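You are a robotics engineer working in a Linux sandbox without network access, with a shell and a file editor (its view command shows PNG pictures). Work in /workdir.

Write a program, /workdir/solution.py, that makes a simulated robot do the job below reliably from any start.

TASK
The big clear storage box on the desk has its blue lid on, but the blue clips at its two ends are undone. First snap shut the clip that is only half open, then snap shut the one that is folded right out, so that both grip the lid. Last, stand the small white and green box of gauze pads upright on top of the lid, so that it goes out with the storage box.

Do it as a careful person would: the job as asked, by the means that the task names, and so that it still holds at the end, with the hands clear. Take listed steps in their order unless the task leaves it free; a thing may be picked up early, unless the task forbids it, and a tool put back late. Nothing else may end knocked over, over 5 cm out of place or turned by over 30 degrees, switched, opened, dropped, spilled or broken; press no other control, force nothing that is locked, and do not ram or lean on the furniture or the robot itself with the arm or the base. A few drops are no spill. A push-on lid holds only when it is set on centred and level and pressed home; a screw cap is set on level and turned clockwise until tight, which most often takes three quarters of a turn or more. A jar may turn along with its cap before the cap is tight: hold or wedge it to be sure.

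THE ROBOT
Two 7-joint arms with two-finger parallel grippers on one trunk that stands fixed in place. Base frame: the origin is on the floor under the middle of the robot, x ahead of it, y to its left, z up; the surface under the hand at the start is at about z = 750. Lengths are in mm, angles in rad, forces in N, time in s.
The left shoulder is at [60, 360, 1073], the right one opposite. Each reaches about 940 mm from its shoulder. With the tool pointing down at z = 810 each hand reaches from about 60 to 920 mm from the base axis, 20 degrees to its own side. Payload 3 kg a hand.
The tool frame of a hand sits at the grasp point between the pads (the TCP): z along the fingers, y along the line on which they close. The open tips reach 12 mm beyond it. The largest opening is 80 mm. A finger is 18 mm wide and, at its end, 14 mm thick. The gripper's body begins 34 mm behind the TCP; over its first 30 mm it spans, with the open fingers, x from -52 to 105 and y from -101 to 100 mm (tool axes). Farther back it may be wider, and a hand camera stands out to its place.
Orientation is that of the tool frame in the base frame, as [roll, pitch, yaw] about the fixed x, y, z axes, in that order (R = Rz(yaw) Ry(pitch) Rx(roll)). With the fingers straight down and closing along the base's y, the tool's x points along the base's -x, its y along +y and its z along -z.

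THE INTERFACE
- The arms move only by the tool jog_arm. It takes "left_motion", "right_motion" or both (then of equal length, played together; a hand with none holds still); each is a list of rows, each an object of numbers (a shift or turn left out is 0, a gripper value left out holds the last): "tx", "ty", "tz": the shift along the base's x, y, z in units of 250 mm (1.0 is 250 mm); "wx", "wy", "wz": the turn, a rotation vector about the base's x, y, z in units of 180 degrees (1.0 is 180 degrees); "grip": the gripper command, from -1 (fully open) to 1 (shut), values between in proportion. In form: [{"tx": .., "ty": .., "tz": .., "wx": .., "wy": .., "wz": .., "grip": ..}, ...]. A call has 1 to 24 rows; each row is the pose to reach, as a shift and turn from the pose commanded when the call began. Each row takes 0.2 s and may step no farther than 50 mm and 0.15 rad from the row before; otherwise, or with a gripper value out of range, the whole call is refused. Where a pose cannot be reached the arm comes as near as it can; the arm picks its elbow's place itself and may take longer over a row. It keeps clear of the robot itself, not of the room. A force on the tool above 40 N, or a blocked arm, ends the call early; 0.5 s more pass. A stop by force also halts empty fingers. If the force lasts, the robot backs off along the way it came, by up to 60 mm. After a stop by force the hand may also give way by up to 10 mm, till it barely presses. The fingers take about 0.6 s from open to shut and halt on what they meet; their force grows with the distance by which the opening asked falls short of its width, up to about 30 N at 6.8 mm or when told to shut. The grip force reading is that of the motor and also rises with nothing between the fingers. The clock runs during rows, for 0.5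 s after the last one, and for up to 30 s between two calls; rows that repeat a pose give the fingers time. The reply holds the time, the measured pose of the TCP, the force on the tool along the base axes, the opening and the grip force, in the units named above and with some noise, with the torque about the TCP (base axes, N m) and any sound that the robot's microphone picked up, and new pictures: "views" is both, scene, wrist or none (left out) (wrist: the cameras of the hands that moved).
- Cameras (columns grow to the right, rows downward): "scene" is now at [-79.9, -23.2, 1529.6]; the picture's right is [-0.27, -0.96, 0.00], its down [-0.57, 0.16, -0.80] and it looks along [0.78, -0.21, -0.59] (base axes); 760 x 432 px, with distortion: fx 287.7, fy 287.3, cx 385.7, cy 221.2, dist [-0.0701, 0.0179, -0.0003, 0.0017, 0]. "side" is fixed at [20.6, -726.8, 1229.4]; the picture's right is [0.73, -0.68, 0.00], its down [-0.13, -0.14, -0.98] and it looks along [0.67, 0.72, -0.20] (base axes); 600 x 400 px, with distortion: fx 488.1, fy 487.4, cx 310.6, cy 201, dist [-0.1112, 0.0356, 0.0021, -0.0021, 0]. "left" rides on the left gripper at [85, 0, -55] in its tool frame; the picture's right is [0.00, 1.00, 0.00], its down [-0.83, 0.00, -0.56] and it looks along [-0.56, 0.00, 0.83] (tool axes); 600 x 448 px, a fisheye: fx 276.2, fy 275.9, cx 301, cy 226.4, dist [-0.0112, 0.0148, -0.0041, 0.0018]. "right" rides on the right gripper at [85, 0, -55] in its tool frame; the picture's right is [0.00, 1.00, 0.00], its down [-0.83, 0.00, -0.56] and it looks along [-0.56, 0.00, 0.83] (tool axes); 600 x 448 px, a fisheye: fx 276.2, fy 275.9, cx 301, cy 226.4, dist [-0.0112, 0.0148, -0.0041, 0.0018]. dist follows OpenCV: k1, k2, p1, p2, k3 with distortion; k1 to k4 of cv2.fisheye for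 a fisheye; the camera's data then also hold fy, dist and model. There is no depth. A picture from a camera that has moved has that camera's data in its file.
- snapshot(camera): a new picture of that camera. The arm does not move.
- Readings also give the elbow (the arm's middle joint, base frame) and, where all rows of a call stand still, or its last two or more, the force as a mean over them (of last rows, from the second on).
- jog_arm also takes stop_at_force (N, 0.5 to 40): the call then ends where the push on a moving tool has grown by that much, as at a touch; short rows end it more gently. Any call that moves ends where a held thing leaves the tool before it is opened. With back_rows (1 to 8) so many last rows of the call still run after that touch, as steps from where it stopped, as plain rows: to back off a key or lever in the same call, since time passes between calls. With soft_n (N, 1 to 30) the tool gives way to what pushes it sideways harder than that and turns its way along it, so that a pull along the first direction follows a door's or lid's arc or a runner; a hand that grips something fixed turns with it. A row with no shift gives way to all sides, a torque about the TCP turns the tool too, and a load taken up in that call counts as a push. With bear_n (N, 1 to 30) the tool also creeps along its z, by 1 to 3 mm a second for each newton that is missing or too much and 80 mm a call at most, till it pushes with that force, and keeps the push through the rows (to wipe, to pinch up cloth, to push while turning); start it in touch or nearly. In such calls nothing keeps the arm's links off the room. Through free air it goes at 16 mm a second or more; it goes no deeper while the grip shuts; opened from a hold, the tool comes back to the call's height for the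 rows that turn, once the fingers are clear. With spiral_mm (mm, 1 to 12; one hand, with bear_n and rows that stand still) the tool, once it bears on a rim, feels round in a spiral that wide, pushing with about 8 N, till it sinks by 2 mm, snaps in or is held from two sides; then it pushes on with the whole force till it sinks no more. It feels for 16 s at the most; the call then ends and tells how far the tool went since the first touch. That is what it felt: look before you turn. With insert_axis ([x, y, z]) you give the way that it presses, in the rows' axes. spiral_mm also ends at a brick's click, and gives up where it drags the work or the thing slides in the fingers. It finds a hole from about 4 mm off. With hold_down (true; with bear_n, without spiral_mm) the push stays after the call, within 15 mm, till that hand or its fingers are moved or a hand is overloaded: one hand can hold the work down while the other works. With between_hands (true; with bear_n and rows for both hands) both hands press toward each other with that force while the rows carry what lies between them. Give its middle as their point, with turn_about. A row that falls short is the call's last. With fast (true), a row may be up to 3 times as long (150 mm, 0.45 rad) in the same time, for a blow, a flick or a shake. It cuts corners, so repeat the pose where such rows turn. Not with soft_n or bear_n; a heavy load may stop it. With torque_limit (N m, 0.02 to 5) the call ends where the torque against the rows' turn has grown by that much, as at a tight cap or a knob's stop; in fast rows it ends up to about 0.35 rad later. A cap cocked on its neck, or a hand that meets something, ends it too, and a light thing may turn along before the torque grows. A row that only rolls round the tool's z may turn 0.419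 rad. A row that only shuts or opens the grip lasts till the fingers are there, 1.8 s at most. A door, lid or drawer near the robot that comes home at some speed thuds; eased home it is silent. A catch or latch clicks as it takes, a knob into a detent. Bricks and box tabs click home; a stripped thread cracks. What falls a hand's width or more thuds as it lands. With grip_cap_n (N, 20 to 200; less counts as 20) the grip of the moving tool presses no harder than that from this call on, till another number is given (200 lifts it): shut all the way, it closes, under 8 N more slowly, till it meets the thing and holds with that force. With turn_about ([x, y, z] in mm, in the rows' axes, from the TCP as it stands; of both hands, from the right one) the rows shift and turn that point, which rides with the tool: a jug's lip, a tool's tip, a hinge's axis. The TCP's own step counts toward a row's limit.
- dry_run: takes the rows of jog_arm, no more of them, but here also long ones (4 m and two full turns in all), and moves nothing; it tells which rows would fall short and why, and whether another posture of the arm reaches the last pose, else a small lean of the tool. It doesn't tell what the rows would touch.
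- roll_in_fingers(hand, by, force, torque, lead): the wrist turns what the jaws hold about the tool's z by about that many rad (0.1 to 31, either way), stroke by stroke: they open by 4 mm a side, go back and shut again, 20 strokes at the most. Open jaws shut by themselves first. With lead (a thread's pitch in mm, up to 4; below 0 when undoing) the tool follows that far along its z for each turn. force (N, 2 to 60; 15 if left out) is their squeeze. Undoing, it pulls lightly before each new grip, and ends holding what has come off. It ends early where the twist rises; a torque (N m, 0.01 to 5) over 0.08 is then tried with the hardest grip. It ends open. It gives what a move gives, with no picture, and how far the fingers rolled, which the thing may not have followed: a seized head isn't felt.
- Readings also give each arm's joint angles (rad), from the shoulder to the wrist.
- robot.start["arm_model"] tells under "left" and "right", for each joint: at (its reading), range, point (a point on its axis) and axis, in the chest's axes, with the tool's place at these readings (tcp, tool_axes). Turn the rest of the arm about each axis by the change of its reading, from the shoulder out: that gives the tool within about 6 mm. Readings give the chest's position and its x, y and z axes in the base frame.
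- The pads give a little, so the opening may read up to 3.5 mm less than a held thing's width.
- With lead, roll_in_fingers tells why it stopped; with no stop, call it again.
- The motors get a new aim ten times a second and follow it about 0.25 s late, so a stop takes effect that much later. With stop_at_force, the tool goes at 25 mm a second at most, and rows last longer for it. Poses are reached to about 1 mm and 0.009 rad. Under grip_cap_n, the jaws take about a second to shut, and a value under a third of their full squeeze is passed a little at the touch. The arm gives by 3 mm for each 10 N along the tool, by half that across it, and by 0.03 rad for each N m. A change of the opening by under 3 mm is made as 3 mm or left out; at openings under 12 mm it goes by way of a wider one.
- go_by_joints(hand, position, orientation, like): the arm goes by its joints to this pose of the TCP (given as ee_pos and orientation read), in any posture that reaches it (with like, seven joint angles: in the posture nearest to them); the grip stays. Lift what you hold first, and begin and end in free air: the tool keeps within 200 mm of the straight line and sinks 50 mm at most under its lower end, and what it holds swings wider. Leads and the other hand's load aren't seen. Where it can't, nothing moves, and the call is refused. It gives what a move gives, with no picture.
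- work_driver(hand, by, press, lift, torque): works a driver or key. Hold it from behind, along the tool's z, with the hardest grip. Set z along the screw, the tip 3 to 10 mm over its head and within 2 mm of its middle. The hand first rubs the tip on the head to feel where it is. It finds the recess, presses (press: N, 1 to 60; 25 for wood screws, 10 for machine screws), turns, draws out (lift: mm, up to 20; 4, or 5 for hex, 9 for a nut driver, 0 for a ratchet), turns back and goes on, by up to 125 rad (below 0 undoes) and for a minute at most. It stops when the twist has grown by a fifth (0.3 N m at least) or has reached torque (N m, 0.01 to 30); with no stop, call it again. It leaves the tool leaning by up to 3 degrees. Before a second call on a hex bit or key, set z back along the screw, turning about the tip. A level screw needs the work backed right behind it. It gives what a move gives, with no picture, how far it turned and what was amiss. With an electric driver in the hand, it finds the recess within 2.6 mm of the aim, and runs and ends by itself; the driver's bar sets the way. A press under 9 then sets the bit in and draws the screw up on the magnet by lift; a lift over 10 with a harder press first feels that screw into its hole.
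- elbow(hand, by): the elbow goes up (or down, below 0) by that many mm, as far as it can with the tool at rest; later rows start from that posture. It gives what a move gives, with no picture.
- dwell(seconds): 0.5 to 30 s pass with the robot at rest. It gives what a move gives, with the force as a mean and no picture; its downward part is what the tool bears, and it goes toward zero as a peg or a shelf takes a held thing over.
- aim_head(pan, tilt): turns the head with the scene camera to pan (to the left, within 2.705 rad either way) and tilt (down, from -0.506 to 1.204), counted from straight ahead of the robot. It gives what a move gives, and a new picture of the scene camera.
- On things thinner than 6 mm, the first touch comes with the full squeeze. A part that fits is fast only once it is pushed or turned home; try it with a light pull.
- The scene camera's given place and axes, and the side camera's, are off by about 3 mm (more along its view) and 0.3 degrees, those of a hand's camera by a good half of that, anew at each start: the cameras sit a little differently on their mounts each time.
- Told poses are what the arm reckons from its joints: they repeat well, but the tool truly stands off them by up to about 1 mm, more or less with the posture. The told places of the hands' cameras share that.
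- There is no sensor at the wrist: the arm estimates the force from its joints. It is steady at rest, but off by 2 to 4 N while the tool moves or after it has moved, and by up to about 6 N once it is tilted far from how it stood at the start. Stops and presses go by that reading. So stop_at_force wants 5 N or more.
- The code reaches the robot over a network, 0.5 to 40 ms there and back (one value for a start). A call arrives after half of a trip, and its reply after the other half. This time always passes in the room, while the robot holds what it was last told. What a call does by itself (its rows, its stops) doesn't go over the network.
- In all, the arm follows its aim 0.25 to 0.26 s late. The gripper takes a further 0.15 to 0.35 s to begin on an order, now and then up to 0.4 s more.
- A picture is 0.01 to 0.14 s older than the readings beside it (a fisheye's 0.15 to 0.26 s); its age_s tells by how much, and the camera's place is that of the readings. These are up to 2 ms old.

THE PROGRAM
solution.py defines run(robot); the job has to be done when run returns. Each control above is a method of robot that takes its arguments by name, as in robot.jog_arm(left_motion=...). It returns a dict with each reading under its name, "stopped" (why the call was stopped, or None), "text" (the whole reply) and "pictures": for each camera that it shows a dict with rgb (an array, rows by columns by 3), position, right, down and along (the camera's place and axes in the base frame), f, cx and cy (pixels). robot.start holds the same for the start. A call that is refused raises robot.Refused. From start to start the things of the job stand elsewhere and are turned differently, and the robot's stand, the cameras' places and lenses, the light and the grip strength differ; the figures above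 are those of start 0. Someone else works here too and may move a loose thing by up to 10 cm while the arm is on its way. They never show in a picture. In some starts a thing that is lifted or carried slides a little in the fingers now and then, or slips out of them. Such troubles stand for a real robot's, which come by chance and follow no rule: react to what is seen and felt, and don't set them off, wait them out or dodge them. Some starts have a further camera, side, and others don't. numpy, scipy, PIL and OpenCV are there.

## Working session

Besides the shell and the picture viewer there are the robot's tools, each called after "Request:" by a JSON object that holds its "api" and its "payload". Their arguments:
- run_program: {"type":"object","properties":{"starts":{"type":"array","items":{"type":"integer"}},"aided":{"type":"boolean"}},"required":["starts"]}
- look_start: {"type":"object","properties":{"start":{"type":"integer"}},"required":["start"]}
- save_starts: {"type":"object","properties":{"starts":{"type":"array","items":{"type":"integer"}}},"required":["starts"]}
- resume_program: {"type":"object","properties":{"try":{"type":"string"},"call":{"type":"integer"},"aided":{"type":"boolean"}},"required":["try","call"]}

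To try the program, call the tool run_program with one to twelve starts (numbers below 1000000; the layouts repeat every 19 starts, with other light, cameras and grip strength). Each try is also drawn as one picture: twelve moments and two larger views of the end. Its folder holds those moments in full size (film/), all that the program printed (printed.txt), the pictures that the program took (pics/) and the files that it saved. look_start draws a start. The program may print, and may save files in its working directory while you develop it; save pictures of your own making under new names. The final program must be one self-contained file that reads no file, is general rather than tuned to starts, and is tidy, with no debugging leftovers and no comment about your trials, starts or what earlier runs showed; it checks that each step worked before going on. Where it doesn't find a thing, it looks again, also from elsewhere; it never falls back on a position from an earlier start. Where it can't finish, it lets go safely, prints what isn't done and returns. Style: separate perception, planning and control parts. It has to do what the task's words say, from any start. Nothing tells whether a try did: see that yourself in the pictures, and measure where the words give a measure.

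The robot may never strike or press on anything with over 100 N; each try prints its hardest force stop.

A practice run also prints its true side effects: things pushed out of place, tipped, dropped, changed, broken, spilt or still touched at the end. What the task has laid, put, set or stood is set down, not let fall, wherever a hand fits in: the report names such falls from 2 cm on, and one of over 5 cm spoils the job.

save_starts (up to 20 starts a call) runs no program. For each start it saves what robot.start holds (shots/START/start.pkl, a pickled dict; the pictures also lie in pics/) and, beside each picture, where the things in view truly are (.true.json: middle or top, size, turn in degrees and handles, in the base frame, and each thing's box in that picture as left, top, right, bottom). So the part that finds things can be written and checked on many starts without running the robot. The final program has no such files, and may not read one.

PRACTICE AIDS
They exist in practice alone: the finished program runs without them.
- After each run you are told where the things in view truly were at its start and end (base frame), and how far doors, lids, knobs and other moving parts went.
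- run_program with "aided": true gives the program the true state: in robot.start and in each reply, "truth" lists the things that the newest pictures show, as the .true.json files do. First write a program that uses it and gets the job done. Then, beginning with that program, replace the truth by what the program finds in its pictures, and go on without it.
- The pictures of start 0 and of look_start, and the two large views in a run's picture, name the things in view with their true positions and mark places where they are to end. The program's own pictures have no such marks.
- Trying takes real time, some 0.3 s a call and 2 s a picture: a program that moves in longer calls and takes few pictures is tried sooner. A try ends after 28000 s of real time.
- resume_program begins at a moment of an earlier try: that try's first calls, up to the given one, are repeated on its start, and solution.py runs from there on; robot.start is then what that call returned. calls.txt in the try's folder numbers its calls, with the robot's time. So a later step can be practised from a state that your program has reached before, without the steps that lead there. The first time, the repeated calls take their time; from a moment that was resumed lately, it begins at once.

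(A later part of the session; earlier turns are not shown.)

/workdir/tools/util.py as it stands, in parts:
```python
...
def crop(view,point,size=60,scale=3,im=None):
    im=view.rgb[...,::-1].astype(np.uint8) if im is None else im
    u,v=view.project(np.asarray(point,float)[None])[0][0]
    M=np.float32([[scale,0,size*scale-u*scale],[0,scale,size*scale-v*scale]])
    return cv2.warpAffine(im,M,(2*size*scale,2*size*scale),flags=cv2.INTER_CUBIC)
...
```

View /workdir/runs/025_start104/film.png

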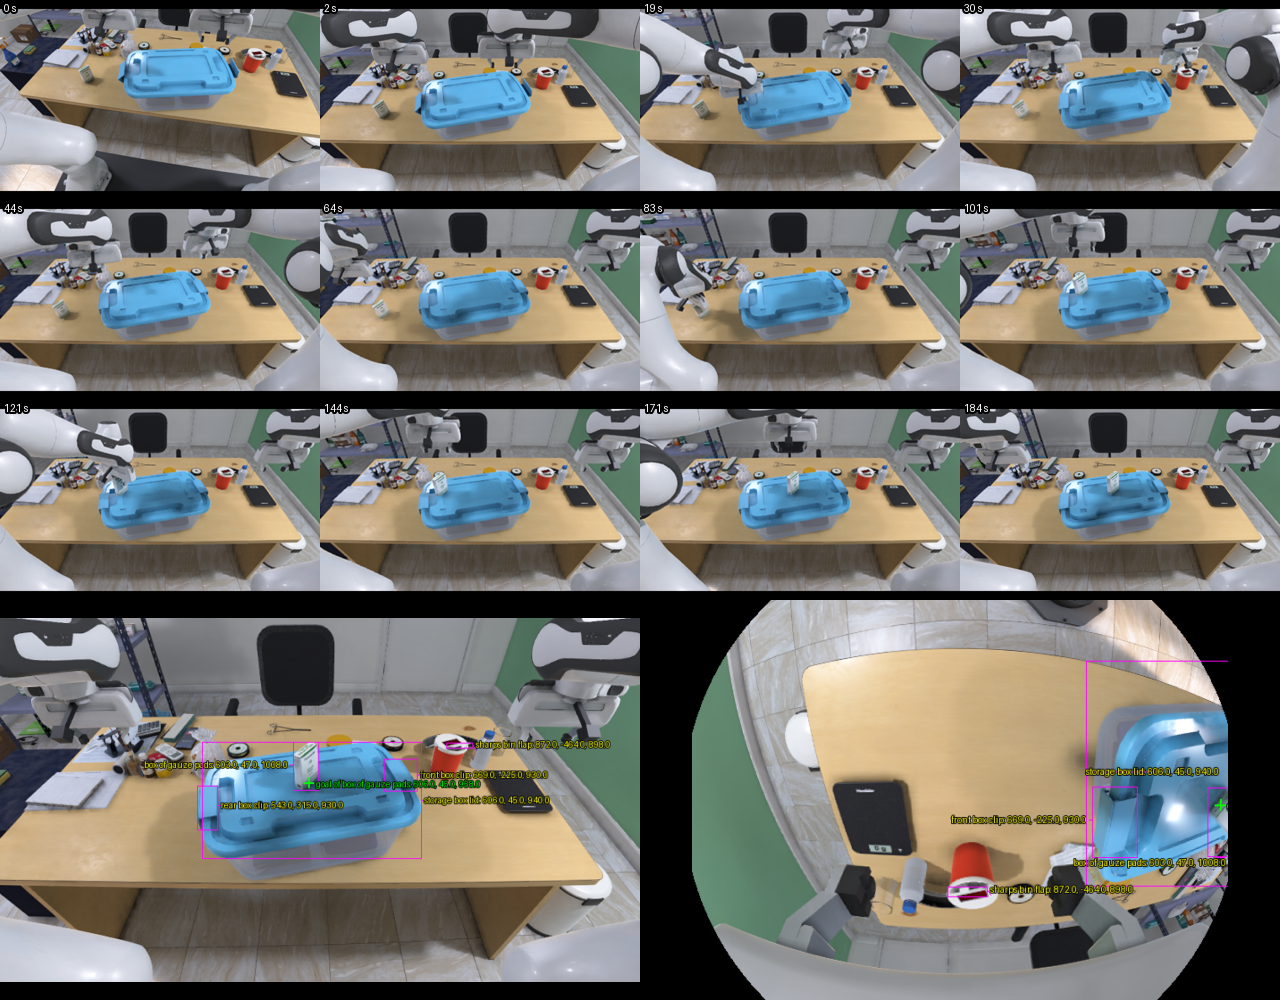

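View /workdir/runs/025_start106/film.png

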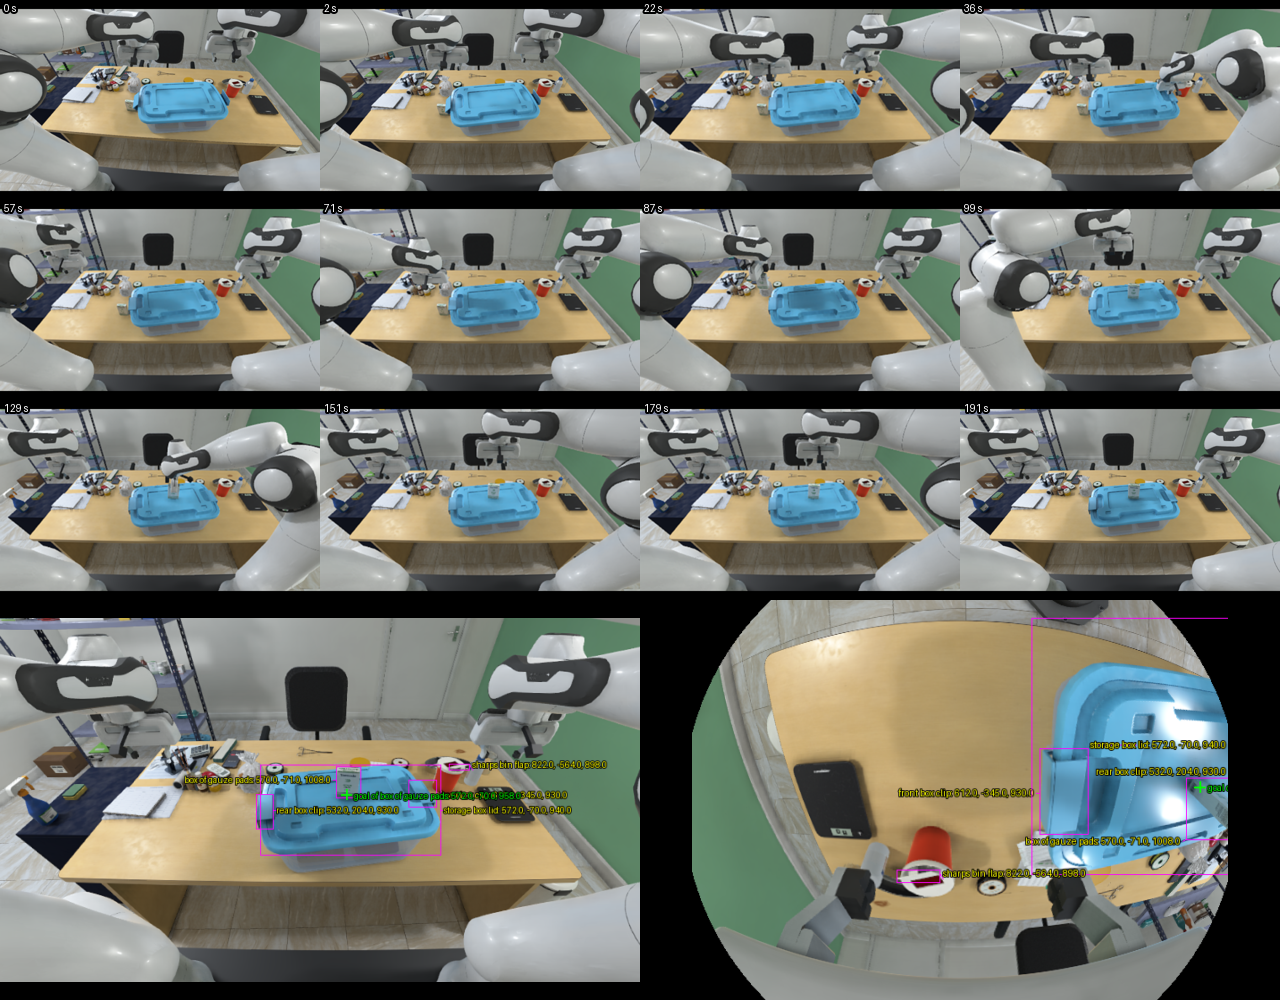

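```bash
cd /workdir && for s in 100 104 106 109 110 101; do echo "== $s"; awk 'NR>=42{d=$2-p; printf "%s:%s(%.1f) ", $1, substr($4,1,4), d} {p=$2}' runs/025_start$s/calls.txt | fold -w 200; echo; ls runs/025_start$s/pics | grep png | tr '\n' ' '; echo; done; cat dev/hook.py
```

```text
== 100
42:jog_(3.3) 43:dwel(1.1) 44:snap(0.0) 45:snap(0.0) 46:jog_(2.1) 47:dwel(1.0) 48:snap(0.1) 49:snap(0.0) 50:jog_(6.8) 51:jog_(1.5) 52:dwel(1.1) 53:snap(0.0) 54:jog_(1.9) 55:dwel(1.0) 56:snap(0.0) 57:dr
y_(8.5) 58:jog_(1.4) 59:jog_(1.1) 60:dwel(1.0) 61:snap(0.0) 62:jog_(4.4) 63:jog_(2.6) 64:jog_(1.4) 65:jog_(1.4) 66:jog_(1.5) 67:jog_(2.0) 68:dwel(1.0) 69:snap(0.0) 70:jog_(1.9) 71:dwel(1.0) 72:snap(0.
1) 73:dry_(7.6) 74:jog_(1.3) 75:jog_(1.1) 76:dwel(1.1) 77:snap(0.0) 78:jog_(4.4) 79:jog_(2.5) 80:jog_(4.1) 81:jog_(4.0) 82:jog_(2.7) 83:jog_(1.0) 84:jog_(1.4) 85:jog_(1.5) 86:jog_(2.2) 87:dwel(1.0) 88
:snap(0.0) 89:jog_(1.8) 90:dwel(1.0) 91:snap(0.0) 92:jog_(14.3) 93:jog_(1.2) 
000_left.png 000_right.png 000_scene.png 000_side.png 001_scene.png 003_scene.png 006_left.png 007_right.png 011_left.png 026_left.png 030_right.png 033_right.png 047_right.png 051_left.png 052_right.png 055_left.png 056_right.png 061_left.png 065_left.png 071_left.png 081_left.png 085_left.png 091_left.png 106_left.png 109_left.png 
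== 104
42:dwel(1.0) 43:snap(0.0) 44:jog_(3.4) 45:dwel(1.0) 46:snap(0.0) 47:snap(0.1) 48:jog_(2.1) 49:dwel(1.0) 50:snap(0.0) 51:snap(0.1) 52:jog_(6.5) 53:jog_(2.3) 54:dwel(1.0) 55:snap(0.0) 56:jog_(1.9) 57:dw
el(1.0) 58:snap(0.1) 59:dry_(9.0) 60:jog_(2.2) 61:jog_(1.1) 62:dwel(1.0) 63:snap(0.0) 64:jog_(4.4) 65:jog_(2.2) 66:jog_(4.1) 67:jog_(3.2) 68:jog_(1.9) 69:jog_(1.5) 70:jog_(2.4) 71:dwel(1.0) 72:snap(0.
0) 73:jog_(1.9) 74:dwel(1.0) 75:snap(0.1) 76:dry_(10.0) 77:jog_(2.8) 78:jog_(0.9) 79:dwel(1.0) 80:snap(0.0) 81:jog_(4.5) 82:jog_(2.3) 83:jog_(1.7) 84:jog_(1.5) 85:jog_(1.5) 86:jog_(2.3) 87:dwel(1.1) 8
8:snap(0.0) 89:jog_(1.7) 90:dwel(1.0) 91:snap(0.1) 92:dry_(9.9) 93:jog_(3.0) 94:jog_(0.9) 95:dwel(1.0) 96:snap(0.0) 97:jog_(4.4) 98:jog_(2.2) 99:jog_(2.7) 100:jog_(3.6) 101:jog_(1.5) 102:jog_(1.5) 103
:jog_(2.3) 104:dwel(1.1) 105:snap(0.0) 106:jog_(1.7) 107:dwel(1.0) 108:snap(0.1) 109:jog_(11.5) 110:jog_(1.1) 
000_left.png 000_right.png 000_scene.png 000_side.png 001_scene.png 003_scene.png 006_left.png 007_right.png 011_left.png 014_left.png 029_left.png 032_right.png 036_right.png 050_right.png 054_left.png 055_right.png 058_left.png 059_right.png 064_left.png 068_left.png 074_left.png 086_left.png 090_left.png 096_left.png 106_left.png 109_left.png 115_left.png 126_left.png 130_left.png 
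== 106
42:jog_(1.9) 43:dwel(1.1) 44:snap(0.0) 45:jog_(2.6) 46:dwel(1.0) 47:snap(0.0) 48:snap(0.0) 49:jog_(2.1) 50:dwel(1.1) 51:snap(0.0) 52:snap(0.0) 53:jog_(7.4) 54:jog_(1.7) 55:dwel(1.0) 56:snap(0.1) 57:jo
g_(1.8) 58:dwel(1.1) 59:snap(0.0) 60:dry_(8.4) 61:jog_(3.9) 62:jog_(1.1) 63:dwel(1.1) 64:snap(0.0) 65:jog_(4.4) 66:jog_(2.3) 67:jog_(3.3) 68:jog_(3.1) 69:jog_(1.5) 70:jog_(1.4) 71:jog_(1.5) 72:jog_(4.
2) 73:dwel(1.0) 74:snap(0.0) 75:jog_(1.7) 76:dwel(1.1) 77:snap(0.0) 78:jog_(13.1) 79:dry_(0.1) 80:jog_(4.2) 81:jog_(1.0) 82:dwel(1.0) 83:snap(0.0) 84:jog_(4.4) 85:jog_(2.5) 86:jog_(1.6) 87:jog_(0.9) 8
8:jog_(1.6) 89:jog_(3.9) 90:dwel(1.0) 91:snap(0.0) 92:jog_(1.9) 93:dwel(1.0) 94:snap(0.0) 95:dry_(9.9) 96:jog_(4.1) 97:jog_(0.9) 98:dwel(1.0) 99:snap(0.1) 100:jog_(4.3) 101:jog_(2.4) 102:jog_(1.5) 103
:jog_(3.3) 104:jog_(1.4) 105:jog_(1.5) 106:jog_(4.0) 107:dwel(1.0) 108:snap(0.0) 109:jog_(1.7) 110:dwel(1.1) 111:snap(0.0) 112:jog_(8.9) 113:jog_(3.0) 
000_left.png 000_right.png 000_scene.png 000_side.png 001_scene.png 003_scene.png 006_left.png 007_right.png 011_left.png 014_left.png 027_left.png 030_right.png 034_right.png 037_right.png 050_right.png 053_left.png 054_right.png 058_left.png 059_right.png 064_left.png 068_left.png 075_left.png 089_left.png 092_left.png 100_right.png 110_right.png 113_right.png 119_right.png 130_right.png 134_right.png 
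== 109
42:snap(0.0) 43:snap(0.0) 44:jog_(6.8) 45:jog_(1.3) 46:dwel(1.0) 47:snap(0.0) 48:jog_(1.7) 49:dwel(1.0) 50:snap(0.0) 51:dry_(6.8) 52:jog_(4.0) 53:jog_(1.1) 54:dwel(1.0) 55:snap(0.0) 56:jog_(4.4) 57:jo
g_(2.1) 58:jog_(3.7) 59:jog_(3.7) 60:jog_(1.4) 61:jog_(1.5) 62:jog_(4.1) 63:dwel(1.0) 64:snap(0.0) 65:jog_(1.8) 66:dwel(1.0) 67:snap(0.0) 68:dry_(10.8) 69:jog_(4.3) 70:jog_(0.9) 71:dwel(1.0) 72:snap(0
.0) 73:jog_(4.4) 74:jog_(1.9) 75:jog_(1.7) 76:jog_(3.4) 77:jog_(1.4) 78:jog_(1.5) 79:jog_(4.1) 80:dwel(1.0) 81:snap(0.0) 82:jog_(1.8) 83:dwel(1.0) 84:snap(0.0) 85:jog_(11.7) 86:jog_(1.1) 
000_left.png 000_right.png 000_scene.png 000_side.png 001_scene.png 003_scene.png 006_left.png 007_right.png 011_left.png 022_left.png 025_right.png 041_right.png 044_left.png 045_right.png 049_left.png 050_right.png 055_left.png 059_left.png 066_left.png 079_left.png 082_left.png 089_left.png 101_left.png 104_left.png 
== 110
42:snap(0.0) 43:snap(0.0) 44:jog_(6.6) 45:jog_(1.7) 46:dwel(1.0) 47:snap(0.0) 48:jog_(1.9) 49:dwel(1.0) 50:snap(0.1) 51:dry_(8.2) 52:dry_(0.0) 53:dry_(0.1) 54:jog_(3.9) 55:jog_(3.8) 56:jog_(2.2) 57:dw
el(1.0) 58:snap(0.0) 59:jog_(4.4) 60:jog_(2.1) 61:jog_(4.5) 62:jog_(4.6) 63:jog_(4.8) 64:jog_(3.3) 65:jog_(0.9) 66:jog_(1.5) 67:jog_(4.9) 68:dwel(1.0) 69:snap(0.1) 70:jog_(1.9) 71:dwel(1.0) 72:snap(0.
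0) 73:jog_(10.8) 74:jog_(1.1) 
000_left.png 000_right.png 000_scene.png 000_side.png 001_scene.png 003_scene.png 006_left.png 007_right.png 011_left.png 024_left.png 027_right.png 041_right.png 044_left.png 045_right.png 049_left.png 050_right.png 055_left.png 059_left.png 069_left.png 085_left.png 088_left.png 
== 101
42:snap(0.0) 43:jog_(3.0) 44:dwel(1.0) 45:snap(0.0) 46:snap(0.1) 47:jog_(1.9) 48:dwel(1.1) 49:snap(0.0) 50:snap(0.0) 51:jog_(7.3) 52:jog_(1.5) 53:dwel(1.0) 54:snap(0.1) 55:jog_(1.7) 56:dwel(1.0) 57:sn
ap(0.1) 58:dry_(8.0) 59:jog_(1.7) 60:jog_(1.2) 61:dwel(1.0) 62:snap(0.0) 63:jog_(4.4) 64:jog_(1.5) 65:jog_(3.6) 66:jog_(3.3) 67:jog_(3.4) 68:jog_(0.9) 69:jog_(1.5) 70:jog_(2.2) 71:dwel(1.0) 72:snap(0.
0) 73:jog_(1.8) 74:dwel(1.0) 75:snap(0.0) 76:jog_(11.7) 77:jog_(1.1) 
000_left.png 000_right.png 000_scene.png 000_side.png 001_scene.png 003_scene.png 006_left.png 007_right.png 011_left.png 026_left.png 030_right.png 033_right.png 048_right.png 052_left.png 053_right.png 056_left.png 057_right.png 062_left.png 066_left.png 072_left.png 086_left.png 089_left.png 


# ---- dev hook: logs only
import pickle as _pk
_run=run; _T={}; _LOG=[]; _REC=[]
def _log(*a): _LOG.append(' '.join(str(x) for x in a))
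def _r(x): return np.round(np.asarray(x,float),1).tolist()
class _Spy:
    def __init__(s,robot): s._r=robot; s.start=robot.start; s.Refused=robot.Refused; s.n=0; s._see(robot.start)
    def _see(s,r):
        for t in r.get('truth') or []:
            n=t['name']
            if n in _T and n in('storage box lid','box of gauze pads') and np.linalg.norm(np.subtract(t['centre'],_T[n]['centre']))>8 and (n[0]=='s' or _STAGE[-1] not in('set_on_lid','lower') or t['tilt']>2): _log('   truth change',s.n,_STAGE[-1],n,t['centre'],t['yaw'],t['tilt'])
            _T[n]=t
    def __getattr__(s,name):
        f=getattr(s._r,name)
        def g(**kw):
            try: r=f(**kw)
            except s.Refused as e: _log('   truth REFUSED',name,e); raise
            s.n+=1; s._see(r)
            for c,p in (r.get('pictures') or {}).items():
                q={k:v for k,v in p.items() if k!='rgb'}; q['png']=cv2.imencode('.png',np.asarray(p['rgb']))[1]
                _REC.append(dict(n=s.n,cam=c,pic=q,truth={k:_T.get(k) for k in('storage box lid','box of gauze pads','rear box clip','front box clip')},stage=_STAGE[-1]))
            if name=='jog_arm' and _STAGE[-1]=='push_flap':
                h='left' if 'left_motion' in kw else 'right'; _F.append(r[h+'_ft_force'])
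            if name=='jog_arm':
                extra=[l[:170] for l in r['text'].split('\n') if l.startswith('heard') or 'out of reach' in l]
                if r['stopped'] or extra or (_STAGE[-1] in('push_flap',) and np.abs(r['left_ft_force']+r['right_ft_force']).max()>16):
                    h='left' if 'left_motion' in kw else 'right'
                    _log('   call',s.n,'t',r['t'],h,r[h+'_ee_pos'],r[h+'_ft_force'],r[h+'_opening'],(r['stopped'] or '')[:62],extra)
            return r
        return g
_STAGE=['']; _F=[]
def _true_lid():
    a,b=np.array(_T['rear box clip']['pivot']),np.array(_T['front box clip']['pivot']); d=a-b; c=_T['storage box lid']['centre']
    return Lid(c[0],c[1],np.arctan2(-d[0],d[1]))
def _cs(c):
    s='%s %.0f (%.0f %.0f %.0f)'%(c.rest,c.support,c.x,c.y,np.degrees(c.yaw))
    if 'box of gauze pads' in _T:
        g=_T['box of gauze pads']; s+=' err %s %.0f'%(_r((c.centre-g['centre'])@turn_z(c.yaw)),np.degrees(wrapped(c.yaw-np.radians(g['yaw']),np.pi)))
    return s
def _ls(l):
    if 'front box clip' not in _T: return _r([l.x,l.y,np.degrees(l.yaw)])
    L=_true_lid(); return 'lid err',_r([*L.from_base(l.centre)[:2],np.degrees(l.yaw-L.yaw)]),'clips',_T['rear box clip']['now'],_T['front box clip']['now']
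def _wrap(name,show):
    f=getattr(Job,name)
    def g(self,*a,**k):
        _STAGE.append(name)
        try: out=f(self,*a,**k)
        finally: _STAGE.pop()
        _log(name,'call',self.hands.robot.n,show(self,a,out)); return out
    setattr(Job,name,g)
_wrap('locate_lid',lambda j,a,o:_ls(j.lid))
_wrap('inspect_clips',lambda j,a,o:(a,_r(np.degrees(o)),_ls(j.lid)))
_wrap('reach_flap',lambda j,a,o:(o,_ls(j.lid)))
def _pf(j,a,o):
    F=list(_F); _F.clear(); return j.hands.clicks,len(F),'peak',max(F,key=np.linalg.norm)
_wrap('push_flap',_pf)
_wrap('look_closely',lambda j,a,o:_cs(a[0]))
_wrap('locate_carton',lambda j,a,o:(_cs(o[0]),_ls(j.lid)))
_wrap('choose_transfer',lambda j,a,o:(o and o.hand,o and (round(o.width),round(o.draw_out),_r((o.grasp[:3]-o.carton.centre)@turn_z(o.grasp[3])),_r(np.degrees([*o.grasp[3:],o.final_yaw,o.final_lean]).round()))))
_wrap('drag_clear',lambda j,a,o:(_cs(a[0]),'->',_cs(j.guesses[0]),_r(np.degrees(j.failed_poses[-1][3:])),_T.get('box of gauze pads',{}).get('centre')))
_wrap('take',lambda j,a,o:(o and _cs(o.carton),j.hands.opening(a[0].hand)))
_wrap('lower',lambda j,a,o:(o,'dz %.1f'%(j.hands.position(a[0].hand)[2]-a[1][2]),[_T.get('box of gauze pads',{}).get(k) for k in('centre','tilt')]))
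_wrap('set_on_lid',lambda j,a,o:o)
_fc=find_cartons
def find_cartons(*a):
    F=_fc(*a); out=[]
    for c,q in F:
        if all(np.hypot(c.x-d.x,c.y-d.y)>15 or c.rest!=d.rest or (abs(wrapped(c.yaw-d.yaw))>2 and c.rest in('face','side')) for d,_ in out): out.append((c,q))
    _log('   cartons',['%s %.0f %.0f %.0f: %.2f'%(c.rest,c.x,c.y,np.degrees(c.yaw),q) for c,q in out[:3]]); return F
_fit=fit_carton
def fit_carton(views,c,*a):
    o=_fit(views,c,*a)
    if _STAGE[-1]=='take': _log('   refit',len(views),_cs(o[0]),'%.2f'%o[1])
    return o
_pin=pin_down_carton
def pin_down_carton(*a):
    o=_pin(*a)
    if o[0] and o[0].support not in(DESK_Z,LID_TOP_Z): _log('   truth free fit',_cs(o[0]),_r(np.degrees(o[0].angles[:2])),'%.2f'%o[1])
    return o
def run(robot):
    try: _run(_Spy(robot))
    finally:
        open('log.txt','w').write('\n'.join(_LOG)+'\n'); _pk.dump(_REC,open('rec.pkl','wb'))
```

View /workdir/runs/025_start100/film.png

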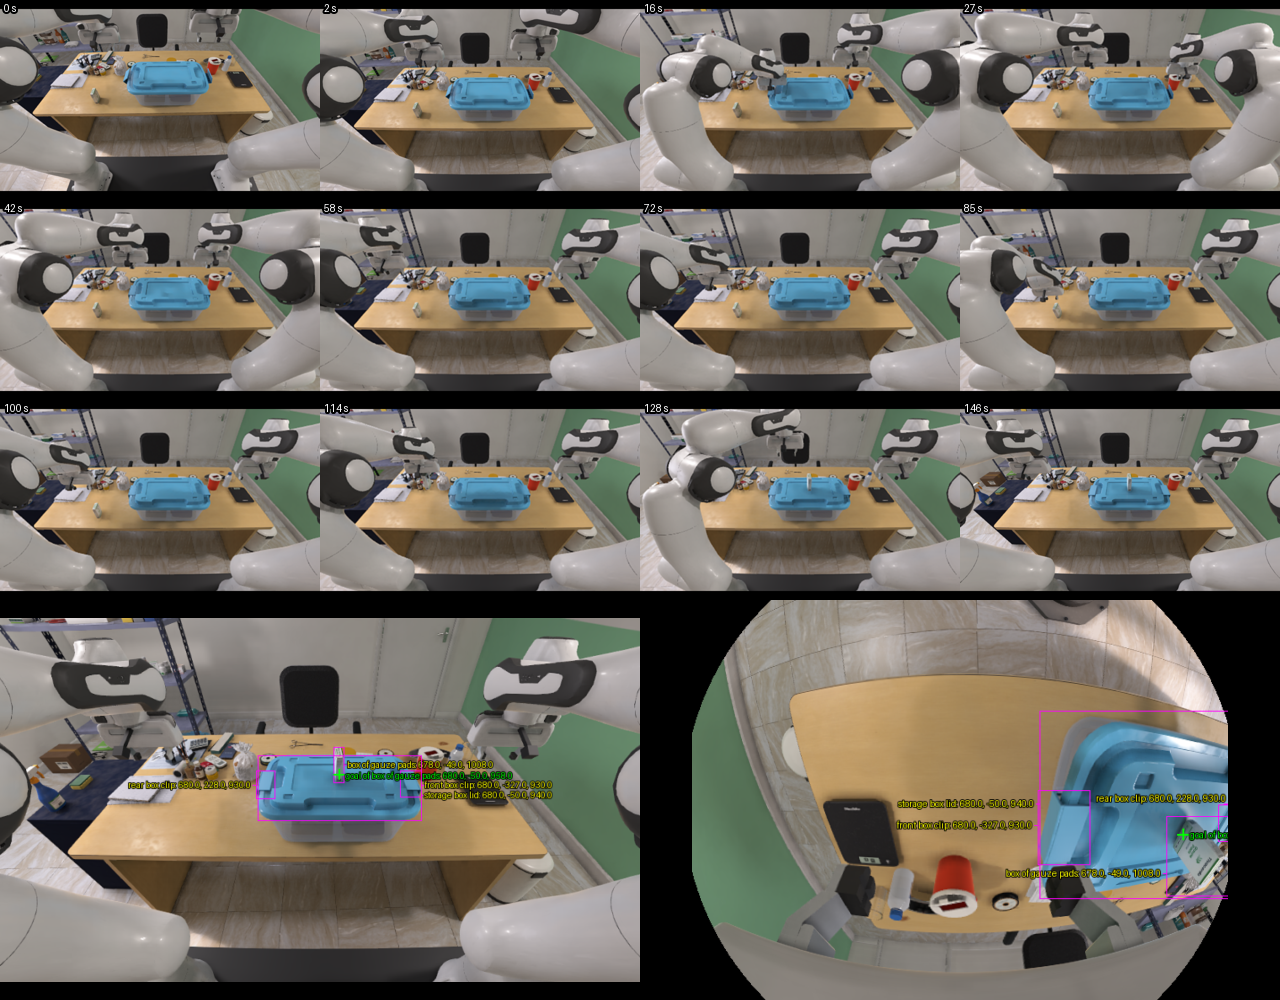

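View /workdir/runs/025_start109/film.png

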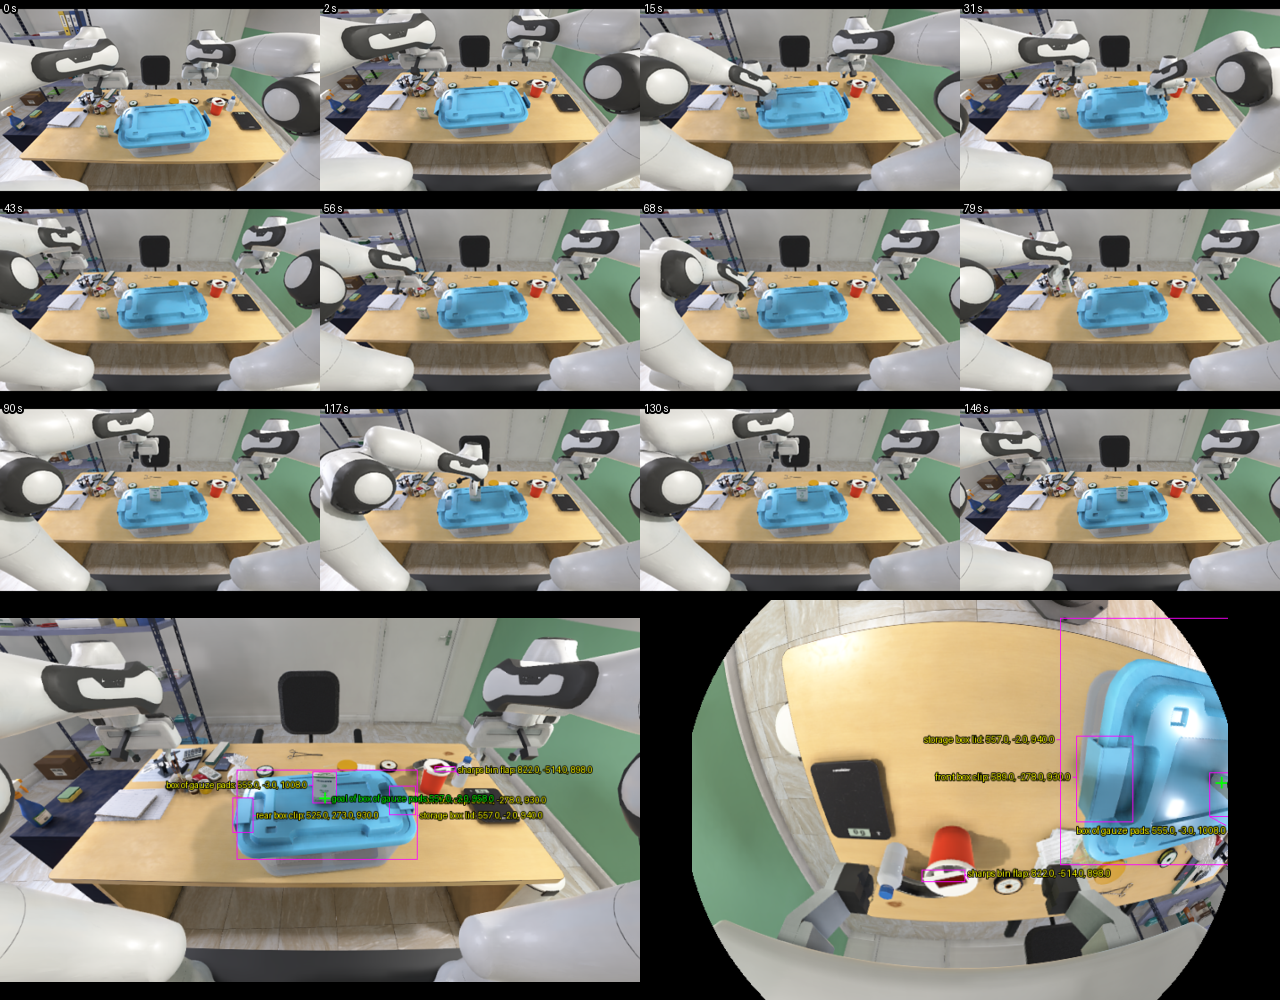

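```bash
cd /workdir && cp solution.py final_025.py && md5sum solution.py runs/025_start100/solution.py && cat > solution.py <<'EOF'
def run(robot):
    s = robot.start
    print(s["stopped"], s["left_ee_pos"], s["left_opening"], s["right_ee_pos"], s["right_opening"])
    print([l for l in s["text"].splitlines() if l.startswith("heard")])
EOF
```

```text
e3dd7ec56f1aad04be289df377f4dd6c  solution.py
e3dd7ec56f1aad04be289df377f4dd6c  runs/025_start100/solution.py
```

Request:
{"api": "resume_program", "payload": {"try": "025_start109", "call": 59}}

```text
start 109: the program ran to its end; ended at 83 s after 0 calls; force stops 0; side effects: none; picture: runs/026_start109/film.png
truly, at the start (base frame, mm): rear box clip middle [523.0, 293.0, 927.0], turned to 42.0 degrees (shut 0.0, open 80.0); front box clip middle [592.0, -308.0, 913.0], turned to 80.0 degrees (shut 0.0, open 80.0); box of gauze pads middle [577.0, 450.0, 802.0], turned -95.0 degrees; storage box lid middle [557.0, -2.0, 940.0], turned -173.0 degrees; jar lid middle [874.0, -103.0, 871.0], turned 90.0 degrees; folded hand towel middle [568.0, -101.0, 782.0], turned -173.0 degrees; storage box middle [557.0, -2.0, 837.0], turned -173.0 degrees
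truly, at the end (base frame, mm): rear box clip middle [525.0, 273.0, 930.0], turned to -0.0 degrees (shut 0.0, open 80.0); front box clip middle [589.0, -278.0, 930.0], turned to -0.0 degrees (shut 0.0, open 80.0); box of gauze pads middle [557.0, 41.0, 1008.0], turned -94.0 degrees; storage box lid middle [557.0, -2.0, 940.0], turned -173.0 degrees; storage box middle [557.0, -2.0, 837.0], turned -173.0 degrees; folded hand towel middle [569.0, -101.0, 782.0], turned -173.0 degrees; folded hand towel middle [546.0, 97.0, 782.0], turned -173.0 degrees; sharps bin flap middle [822.0, -514.0, 898.0], turned to 150.0 degrees (shut 0.0, open 150.0); jar lid middle [874.0, -103.0, 871.0], turned 90.0 degrees; suture jar middle [874.0, -103.0, 812.0], turned 90.0 degrees
truly, parts that move: rear box clip turns from 0 (shut) to 80 (open) degrees: 42 at the start, -0 to 42 on the way, -0 at the end; front box clip turns from 0 (shut) to 80 (open) degrees: 80 at the start, -0 to 80 on the way, -0 at the end; sharps bin flap turns from 0 (shut) to 150 (open) degrees: 150 at the start, 150 to 150 on the way, 150 at the end; kitchen scale tare button slides from 0 (shut) to 2 (open) mm: -0 at the start, -0 to -0 on the way, -0 at the end
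stopped in row 15 (left hand): the held thing left the tool; the commanded pose is now the measured one [555.1, -4.0, 1095.9] 7.5 [519.8, -480.7, 1149.9] 79.6
[]
```

Request:
{"api": "resume_program", "payload": {"try": "025_start106", "call": 69}}

```text
start 106: the program ran to its end; ended at 92 s after 0 calls; force stops 0; side effects: gauze box is still touched; picture: runs/027_start106/film.png
truly, at the start (base frame, mm): rear box clip middle [530.0, 224.0, 927.0], turned to 42.0 degrees (shut 0.0, open 80.0); front box clip middle [616.0, -375.0, 913.0], turned to 80.0 degrees (shut 0.0, open 80.0); box of gauze pads middle [605.0, 301.0, 802.0], turned 85.0 degrees; storage box lid middle [572.0, -70.0, 940.0], turned -172.0 degrees; folded hand towel middle [558.0, 29.0, 782.0], turned -172.0 degrees; storage box middle [572.0, -70.0, 837.0], turned -172.0 degrees
truly, at the end (base frame, mm): rear box clip middle [532.0, 204.0, 930.0], turned to -0.0 degrees (shut 0.0, open 80.0); front box clip middle [612.0, -345.0, 930.0], turned to -0.0 degrees (shut 0.0, open 80.0); box of gauze pads middle [571.0, -69.0, 1006.0], turned 85.0 degrees; storage box lid middle [572.0, -70.0, 940.0], turned -172.0 degrees; storage box middle [572.0, -70.0, 837.0], turned -172.0 degrees; folded hand towel middle [586.0, -169.0, 782.0], turned -172.0 degrees; folded hand towel middle [558.0, 29.0, 782.0], turned -172.0 degrees; jar lid middle [874.0, -153.0, 871.0], turned 90.0 degrees; sharps bin flap middle [822.0, -564.0, 898.0], turned to 150.0 degrees (shut 0.0, open 150.0); packed suture middle [862.0, -138.0, 797.0], turned 127.0 degrees; packed suture middle [856.0, -160.0, 797.0], turned -177.0 degrees; packed suture middle [863.0, -131.0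, 795.0], turned -67.0 degrees; packed suture middle [862.0, -158.0, 796.0], turned 115.0 degrees; suture jar middle [874.0, -153.0, 812.0], turned 90.0 degrees
truly, parts that move: rear box clip turns from 0 (shut) to 80 (open) degrees: 42 at the start, -0 to 42 on the way, -0 at the end; front box clip turns from 0 (shut) to 80 (open) degrees: 80 at the start, -0 to 80 on the way, -0 at the end; sharps bin flap turns from 0 (shut) to 150 (open) degrees: 150 at the start, 150 to 150 on the way, 150 at the end
stopped in row 1 (left hand): the held thing left the tool; the commanded pose is now the measured one [571.1, -71.5, 1070.5] 19.9 [520.0, -480.1, 1149.7] 80.1
[]
```

Request:
{"api": "resume_program", "payload": {"try": "025_start100", "call": 64}}

```text
start 100: the program ran to its end; ended at 83 s after 0 calls; force stops 1, the hardest at 40 N; side effects: box of gauze pads was let fall 3 cm into its place; picture: runs/028_start100/film.png
truly, at the start (base frame, mm): rear box clip middle [680.0, 247.0, 927.0], turned to 42.0 degrees (shut 0.0, open 80.0); front box clip middle [680.0, -358.0, 913.0], turned to 80.0 degrees (shut 0.0, open 80.0); box of gauze pads middle [603.0, 505.0, 802.0], turned 3.0 degrees; storage box lid middle [680.0, -50.0, 940.0], turned -180.0 degrees
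truly, at the end (base frame, mm): rear box clip middle [680.0, 228.0, 930.0], turned to -0.0 degrees (shut 0.0, open 80.0); front box clip middle [680.0, -327.0, 930.0], turned to -0.0 degrees (shut 0.0, open 80.0); box of gauze pads middle [598.0, 504.0, 802.0], turned 4.0 degrees; storage box lid middle [680.0, -50.0, 940.0], turned -180.0 degrees; iodine bottle cap middle [945.0, 612.0, 838.0], turned -100.0 degrees; cream jar lid middle [953.0, 559.0, 795.0], turned 110.0 degrees; iodine bottle middle [945.0, 612.0, 796.0], turned -100.0 degrees; diffuser reed middle [951.0, 660.0, 860.0], turned 90.0 degrees; cream jar middle [953.0, 559.0, 773.0], turned 110.0 degrees; diffuser reed middle [953.0, 673.0, 860.0], turned 90.0 degrees; diffuser reed middle [965.0, 659.0, 860.0], turned 90.0 degrees; diffuser reed middle [966.0, 672.0, 860.0], turned 90.0 degrees; wrapped fruit cake middle [998.0, 395.0, 828.0], turned 90.0 degrees; reed diffuser middle [959.0, 666.0, 802.0], turned 90.0 degrees
truly, parts that move: rear box clip turns from 0 (shut) to 80 (open) degrees: 42 at the start, -0 to 42 on the way, -0 at the end; front box clip turns from 0 (shut) to 80 (open) degrees: 80 at the start, -0 to 80 on the way, -0 at the end; sharps bin flap turns from 0 (shut) to 150 (open) degrees: 150 at the start, 150 to 150 on the way, 150 at the end
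stopped in row 6 (left hand): the held thing left the tool; the commanded pose is now the measured one [600.0, 504.9, 930.2] 19.8 [519.4, -481.4, 1149.5] 80.1
[]
```

Request:
{"api": "resume_program", "payload": {"try": "025_start104", "call": 67}}

```text
start 104: the program ran to its end; ended at 92 s after 0 calls; force stops 1, the hardest at 40 N; side effects: none; picture: runs/029_start104/film.png
truly, at the start (base frame, mm): rear box clip middle [539.0, 334.0, 927.0], turned to 42.0 degrees (shut 0.0, open 80.0); front box clip middle [676.0, -255.0, 913.0], turned to 80.0 degrees (shut 0.0, open 80.0); box of gauze pads middle [612.0, 624.0, 802.0], turned -30.0 degrees; storage box lid middle [606.0, 45.0, 940.0], turned -167.0 degrees; storage box middle [606.0, 45.0, 837.0], turned -167.0 degrees; folded hand towel middle [583.0, 142.0, 782.0], turned -167.0 degrees; folded hand towel middle [629.0, -52.0, 782.0], turned -167.0 degrees
truly, at the end (base frame, mm): rear box clip middle [543.0, 315.0, 930.0], turned to -0.0 degrees (shut 0.0, open 80.0); front box clip middle [669.0, -225.0, 930.0], turned to -0.0 degrees (shut 0.0, open 80.0); box of gauze pads middle [593.0, 213.0, 1008.0], turned -33.0 degrees; storage box lid middle [606.0, 45.0, 940.0], turned -167.0 degrees; storage box middle [606.0, 45.0, 837.0], turned -167.0 degrees; folded hand towel middle [583.0, 142.0, 782.0], turned -167.0 degrees; folded hand towel middle [629.0, -52.0, 782.0], turned -167.0 degrees; sharps bin flap middle [872.0, -464.0, 898.0], turned to 150.0 degrees (shut 0.0, open 150.0); jar lid middle [924.0, -53.0, 871.0], turned 90.0 degrees
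truly, parts that move: rear box clip turns from 0 (shut) to 80 (open) degrees: 42 at the start, 0 to 42 on the way, -0 at the end; front box clip turns from 0 (shut) to 80 (open) degrees: 80 at the start, -0 to 80 on the way, -0 at the end; sharps bin flap turns from 0 (shut) to 150 (open) degrees: 150 at the start, 150 to 150 on the way, 150 at the end; kitchen scale tare button slides from 0 (shut) to 2 (open) mm: -0 at the start, -0 to -0 on the way, -0 at the end; sticky roll turns from 0 (shut) to 360 (open) degrees: -0 at the start, -0 to -0 on the way, -0 at the end
stopped in row 13 (left hand): the held thing left the tool; the commanded pose is now the measured one [604.7, 170.0, 1094.7] 5.2 [519.7, -480.0, 1149.7] 79.8
[]
```

Request:
{"api": "resume_program", "payload": {"try": "025_start104", "call": 83}}

```text
start 104: the program ran to its end; ended at 126 s after 0 calls; force stops 0; side effects: gauze box was dropped, not set down; box of gauze pads was let fall 5 cm into its place; picture: runs/030_start104/film.png
truly, at the start (base frame, mm): rear box clip middle [539.0, 334.0, 927.0], turned to 42.0 degrees (shut 0.0, open 80.0); front box clip middle [676.0, -255.0, 913.0], turned to 80.0 degrees (shut 0.0, open 80.0); box of gauze pads middle [612.0, 624.0, 802.0], turned -30.0 degrees; storage box lid middle [606.0, 45.0, 940.0], turned -167.0 degrees; storage box middle [606.0, 45.0, 837.0], turned -167.0 degrees; folded hand towel middle [583.0, 142.0, 782.0], turned -167.0 degrees; folded hand towel middle [629.0, -52.0, 782.0], turned -167.0 degrees
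truly, at the end (base frame, mm): rear box clip middle [543.0, 315.0, 930.0], turned to -0.0 degrees (shut 0.0, open 80.0); front box clip middle [669.0, -225.0, 930.0], turned to -0.0 degrees (shut 0.0, open 80.0); box of gauze pads middle [606.0, 45.0, 1008.0], turned -29.0 degrees; storage box lid middle [606.0, 45.0, 940.0], turned -167.0 degrees; storage box middle [606.0, 45.0, 837.0], turned -167.0 degrees; folded hand towel middle [629.0, -52.0, 782.0], turned -167.0 degrees; jar lid middle [924.0, -53.0, 871.0], turned 90.0 degrees; folded hand towel middle [583.0, 142.0, 782.0], turned -167.0 degrees; sharps bin flap middle [872.0, -464.0, 898.0], turned to 150.0 degrees (shut 0.0, open 150.0)
truly, parts that move: rear box clip turns from 0 (shut) to 80 (open) degrees: 42 at the start, -0 to 42 on the way, -0 at the end; front box clip turns from 0 (shut) to 80 (open) degrees: 80 at the start, -0 to 80 on the way, -0 at the end; sharps bin flap turns from 0 (shut) to 150 (open) degrees: 150 at the start, 150 to 150 on the way, 150 at the end
None [602.8, -76.8, 1139.8] 0.0 [519.8, -479.8, 1149.7] 79.8
[]
```

Request:
{"api": "resume_program", "payload": {"try": "025_start106", "call": 87}}

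```text
start 106: the program ran to its end; ended at 133 s after 0 calls; force stops 0; side effects: gauze box was dropped, not set down; box of gauze pads was let fall 5 cm into its place; picture: runs/031_start106/film.png
truly, at the start (base frame, mm): rear box clip middle [530.0, 224.0, 927.0], turned to 42.0 degrees (shut 0.0, open 80.0); front box clip middle [616.0, -375.0, 913.0], turned to 80.0 degrees (shut 0.0, open 80.0); box of gauze pads middle [605.0, 301.0, 802.0], turned 85.0 degrees; storage box lid middle [572.0, -70.0, 940.0], turned -172.0 degrees; folded hand towel middle [558.0, 29.0, 782.0], turned -172.0 degrees; storage box middle [572.0, -70.0, 837.0], turned -172.0 degrees
truly, at the end (base frame, mm): rear box clip middle [532.0, 204.0, 930.0], turned to -0.0 degrees (shut 0.0, open 80.0); front box clip middle [612.0, -345.0, 930.0], turned to -0.0 degrees (shut 0.0, open 80.0); box of gauze pads middle [569.0, -72.0, 1008.0], turned 85.0 degrees; storage box lid middle [572.0, -70.0, 940.0], turned -172.0 degrees; storage box middle [572.0, -70.0, 837.0], turned -172.0 degrees; folded hand towel middle [586.0, -169.0, 782.0], turned -172.0 degrees; folded hand towel middle [558.0, 29.0, 782.0], turned -172.0 degrees; jar lid middle [874.0, -153.0, 871.0], turned 90.0 degrees; packed suture middle [862.0, -138.0, 797.0], turned 127.0 degrees; packed suture middle [856.0, -160.0, 797.0], turned -177.0 degrees; packed suture middle [863.0, -131.0, 795.0], turned -67.0 degrees; packed suture middle [862.0, -158.0, 796.0], turned 115.0 degrees; suture jar middle [874.0, -153.0, 812.0], turned 90.0 degrees; packed suture middle [871.0, -139.0, 791.0], turned 95.0 degrees; iodine bottle cap middle [845.0, 562.0, 838.0], turned -100.0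 degrees; diffuser reed middle [852.0, 610.0, 860.0], turned 90.0 degrees
truly, parts that move: rear box clip turns from 0 (shut) to 80 (open) degrees: 42 at the start, -0 to 42 on the way, -0 at the end; front box clip turns from 0 (shut) to 80 (open) degrees: 80 at the start, -0 to 80 on the way, -0 at the end; sharps bin flap turns from 0 (shut) to 150 (open) degrees: 150 at the start, 150 to 150 on the way, 150 at the end
None [519.6, 480.2, 1116.0] 80.1 [570.7, -71.5, 1095.8] 60.5
[]
```

```bash
cd /workdir && cp final_025.py solution.py && md5sum solution.py runs/025_start100/solution.py && for s in 100 101 102 103 104 105 106 107 108 109 110 111; do echo -n "$s: plans tried "; awk '$4=="dry_run"{if(prev!="dry_run")n++} {prev=$4} END{print n}' runs/025_start$s/calls.txt; done
python - <<'EOF'
from PIL import Image, ImageDraw
import glob
ims=[]
for s in range(100,112):
    im=Image.open(f'runs/025_start{s}/film.png').convert('RGB').crop((0,618,640,982)).resize((480,273))
    ImageDraw.Draw(im).text((4,4),str(s),fill=(255,255,0)); ims.append(im)
W=Image.new('RGB',(480*3,273*4))
for i,im in enumerate(ims): W.paste(im,(480*(i%3),273*(i//3)))
W.save('ends_025.png')
EOF
```

```text
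e3dd7ec56f1aad04be289df377f4dd6c  solution.py
e3dd7ec56f1aad04be289df377f4dd6c  runs/025_start100/solution.py
100: plans tried 2
101: plans tried 1
102: plans tried 1
103: plans tried 1
104: plans tried 3
105: plans tried 1
106: plans tried 3
107: plans tried 1
108: plans tried 1
109: plans tried 2
110: plans tried 1
111: plans tried 1
```

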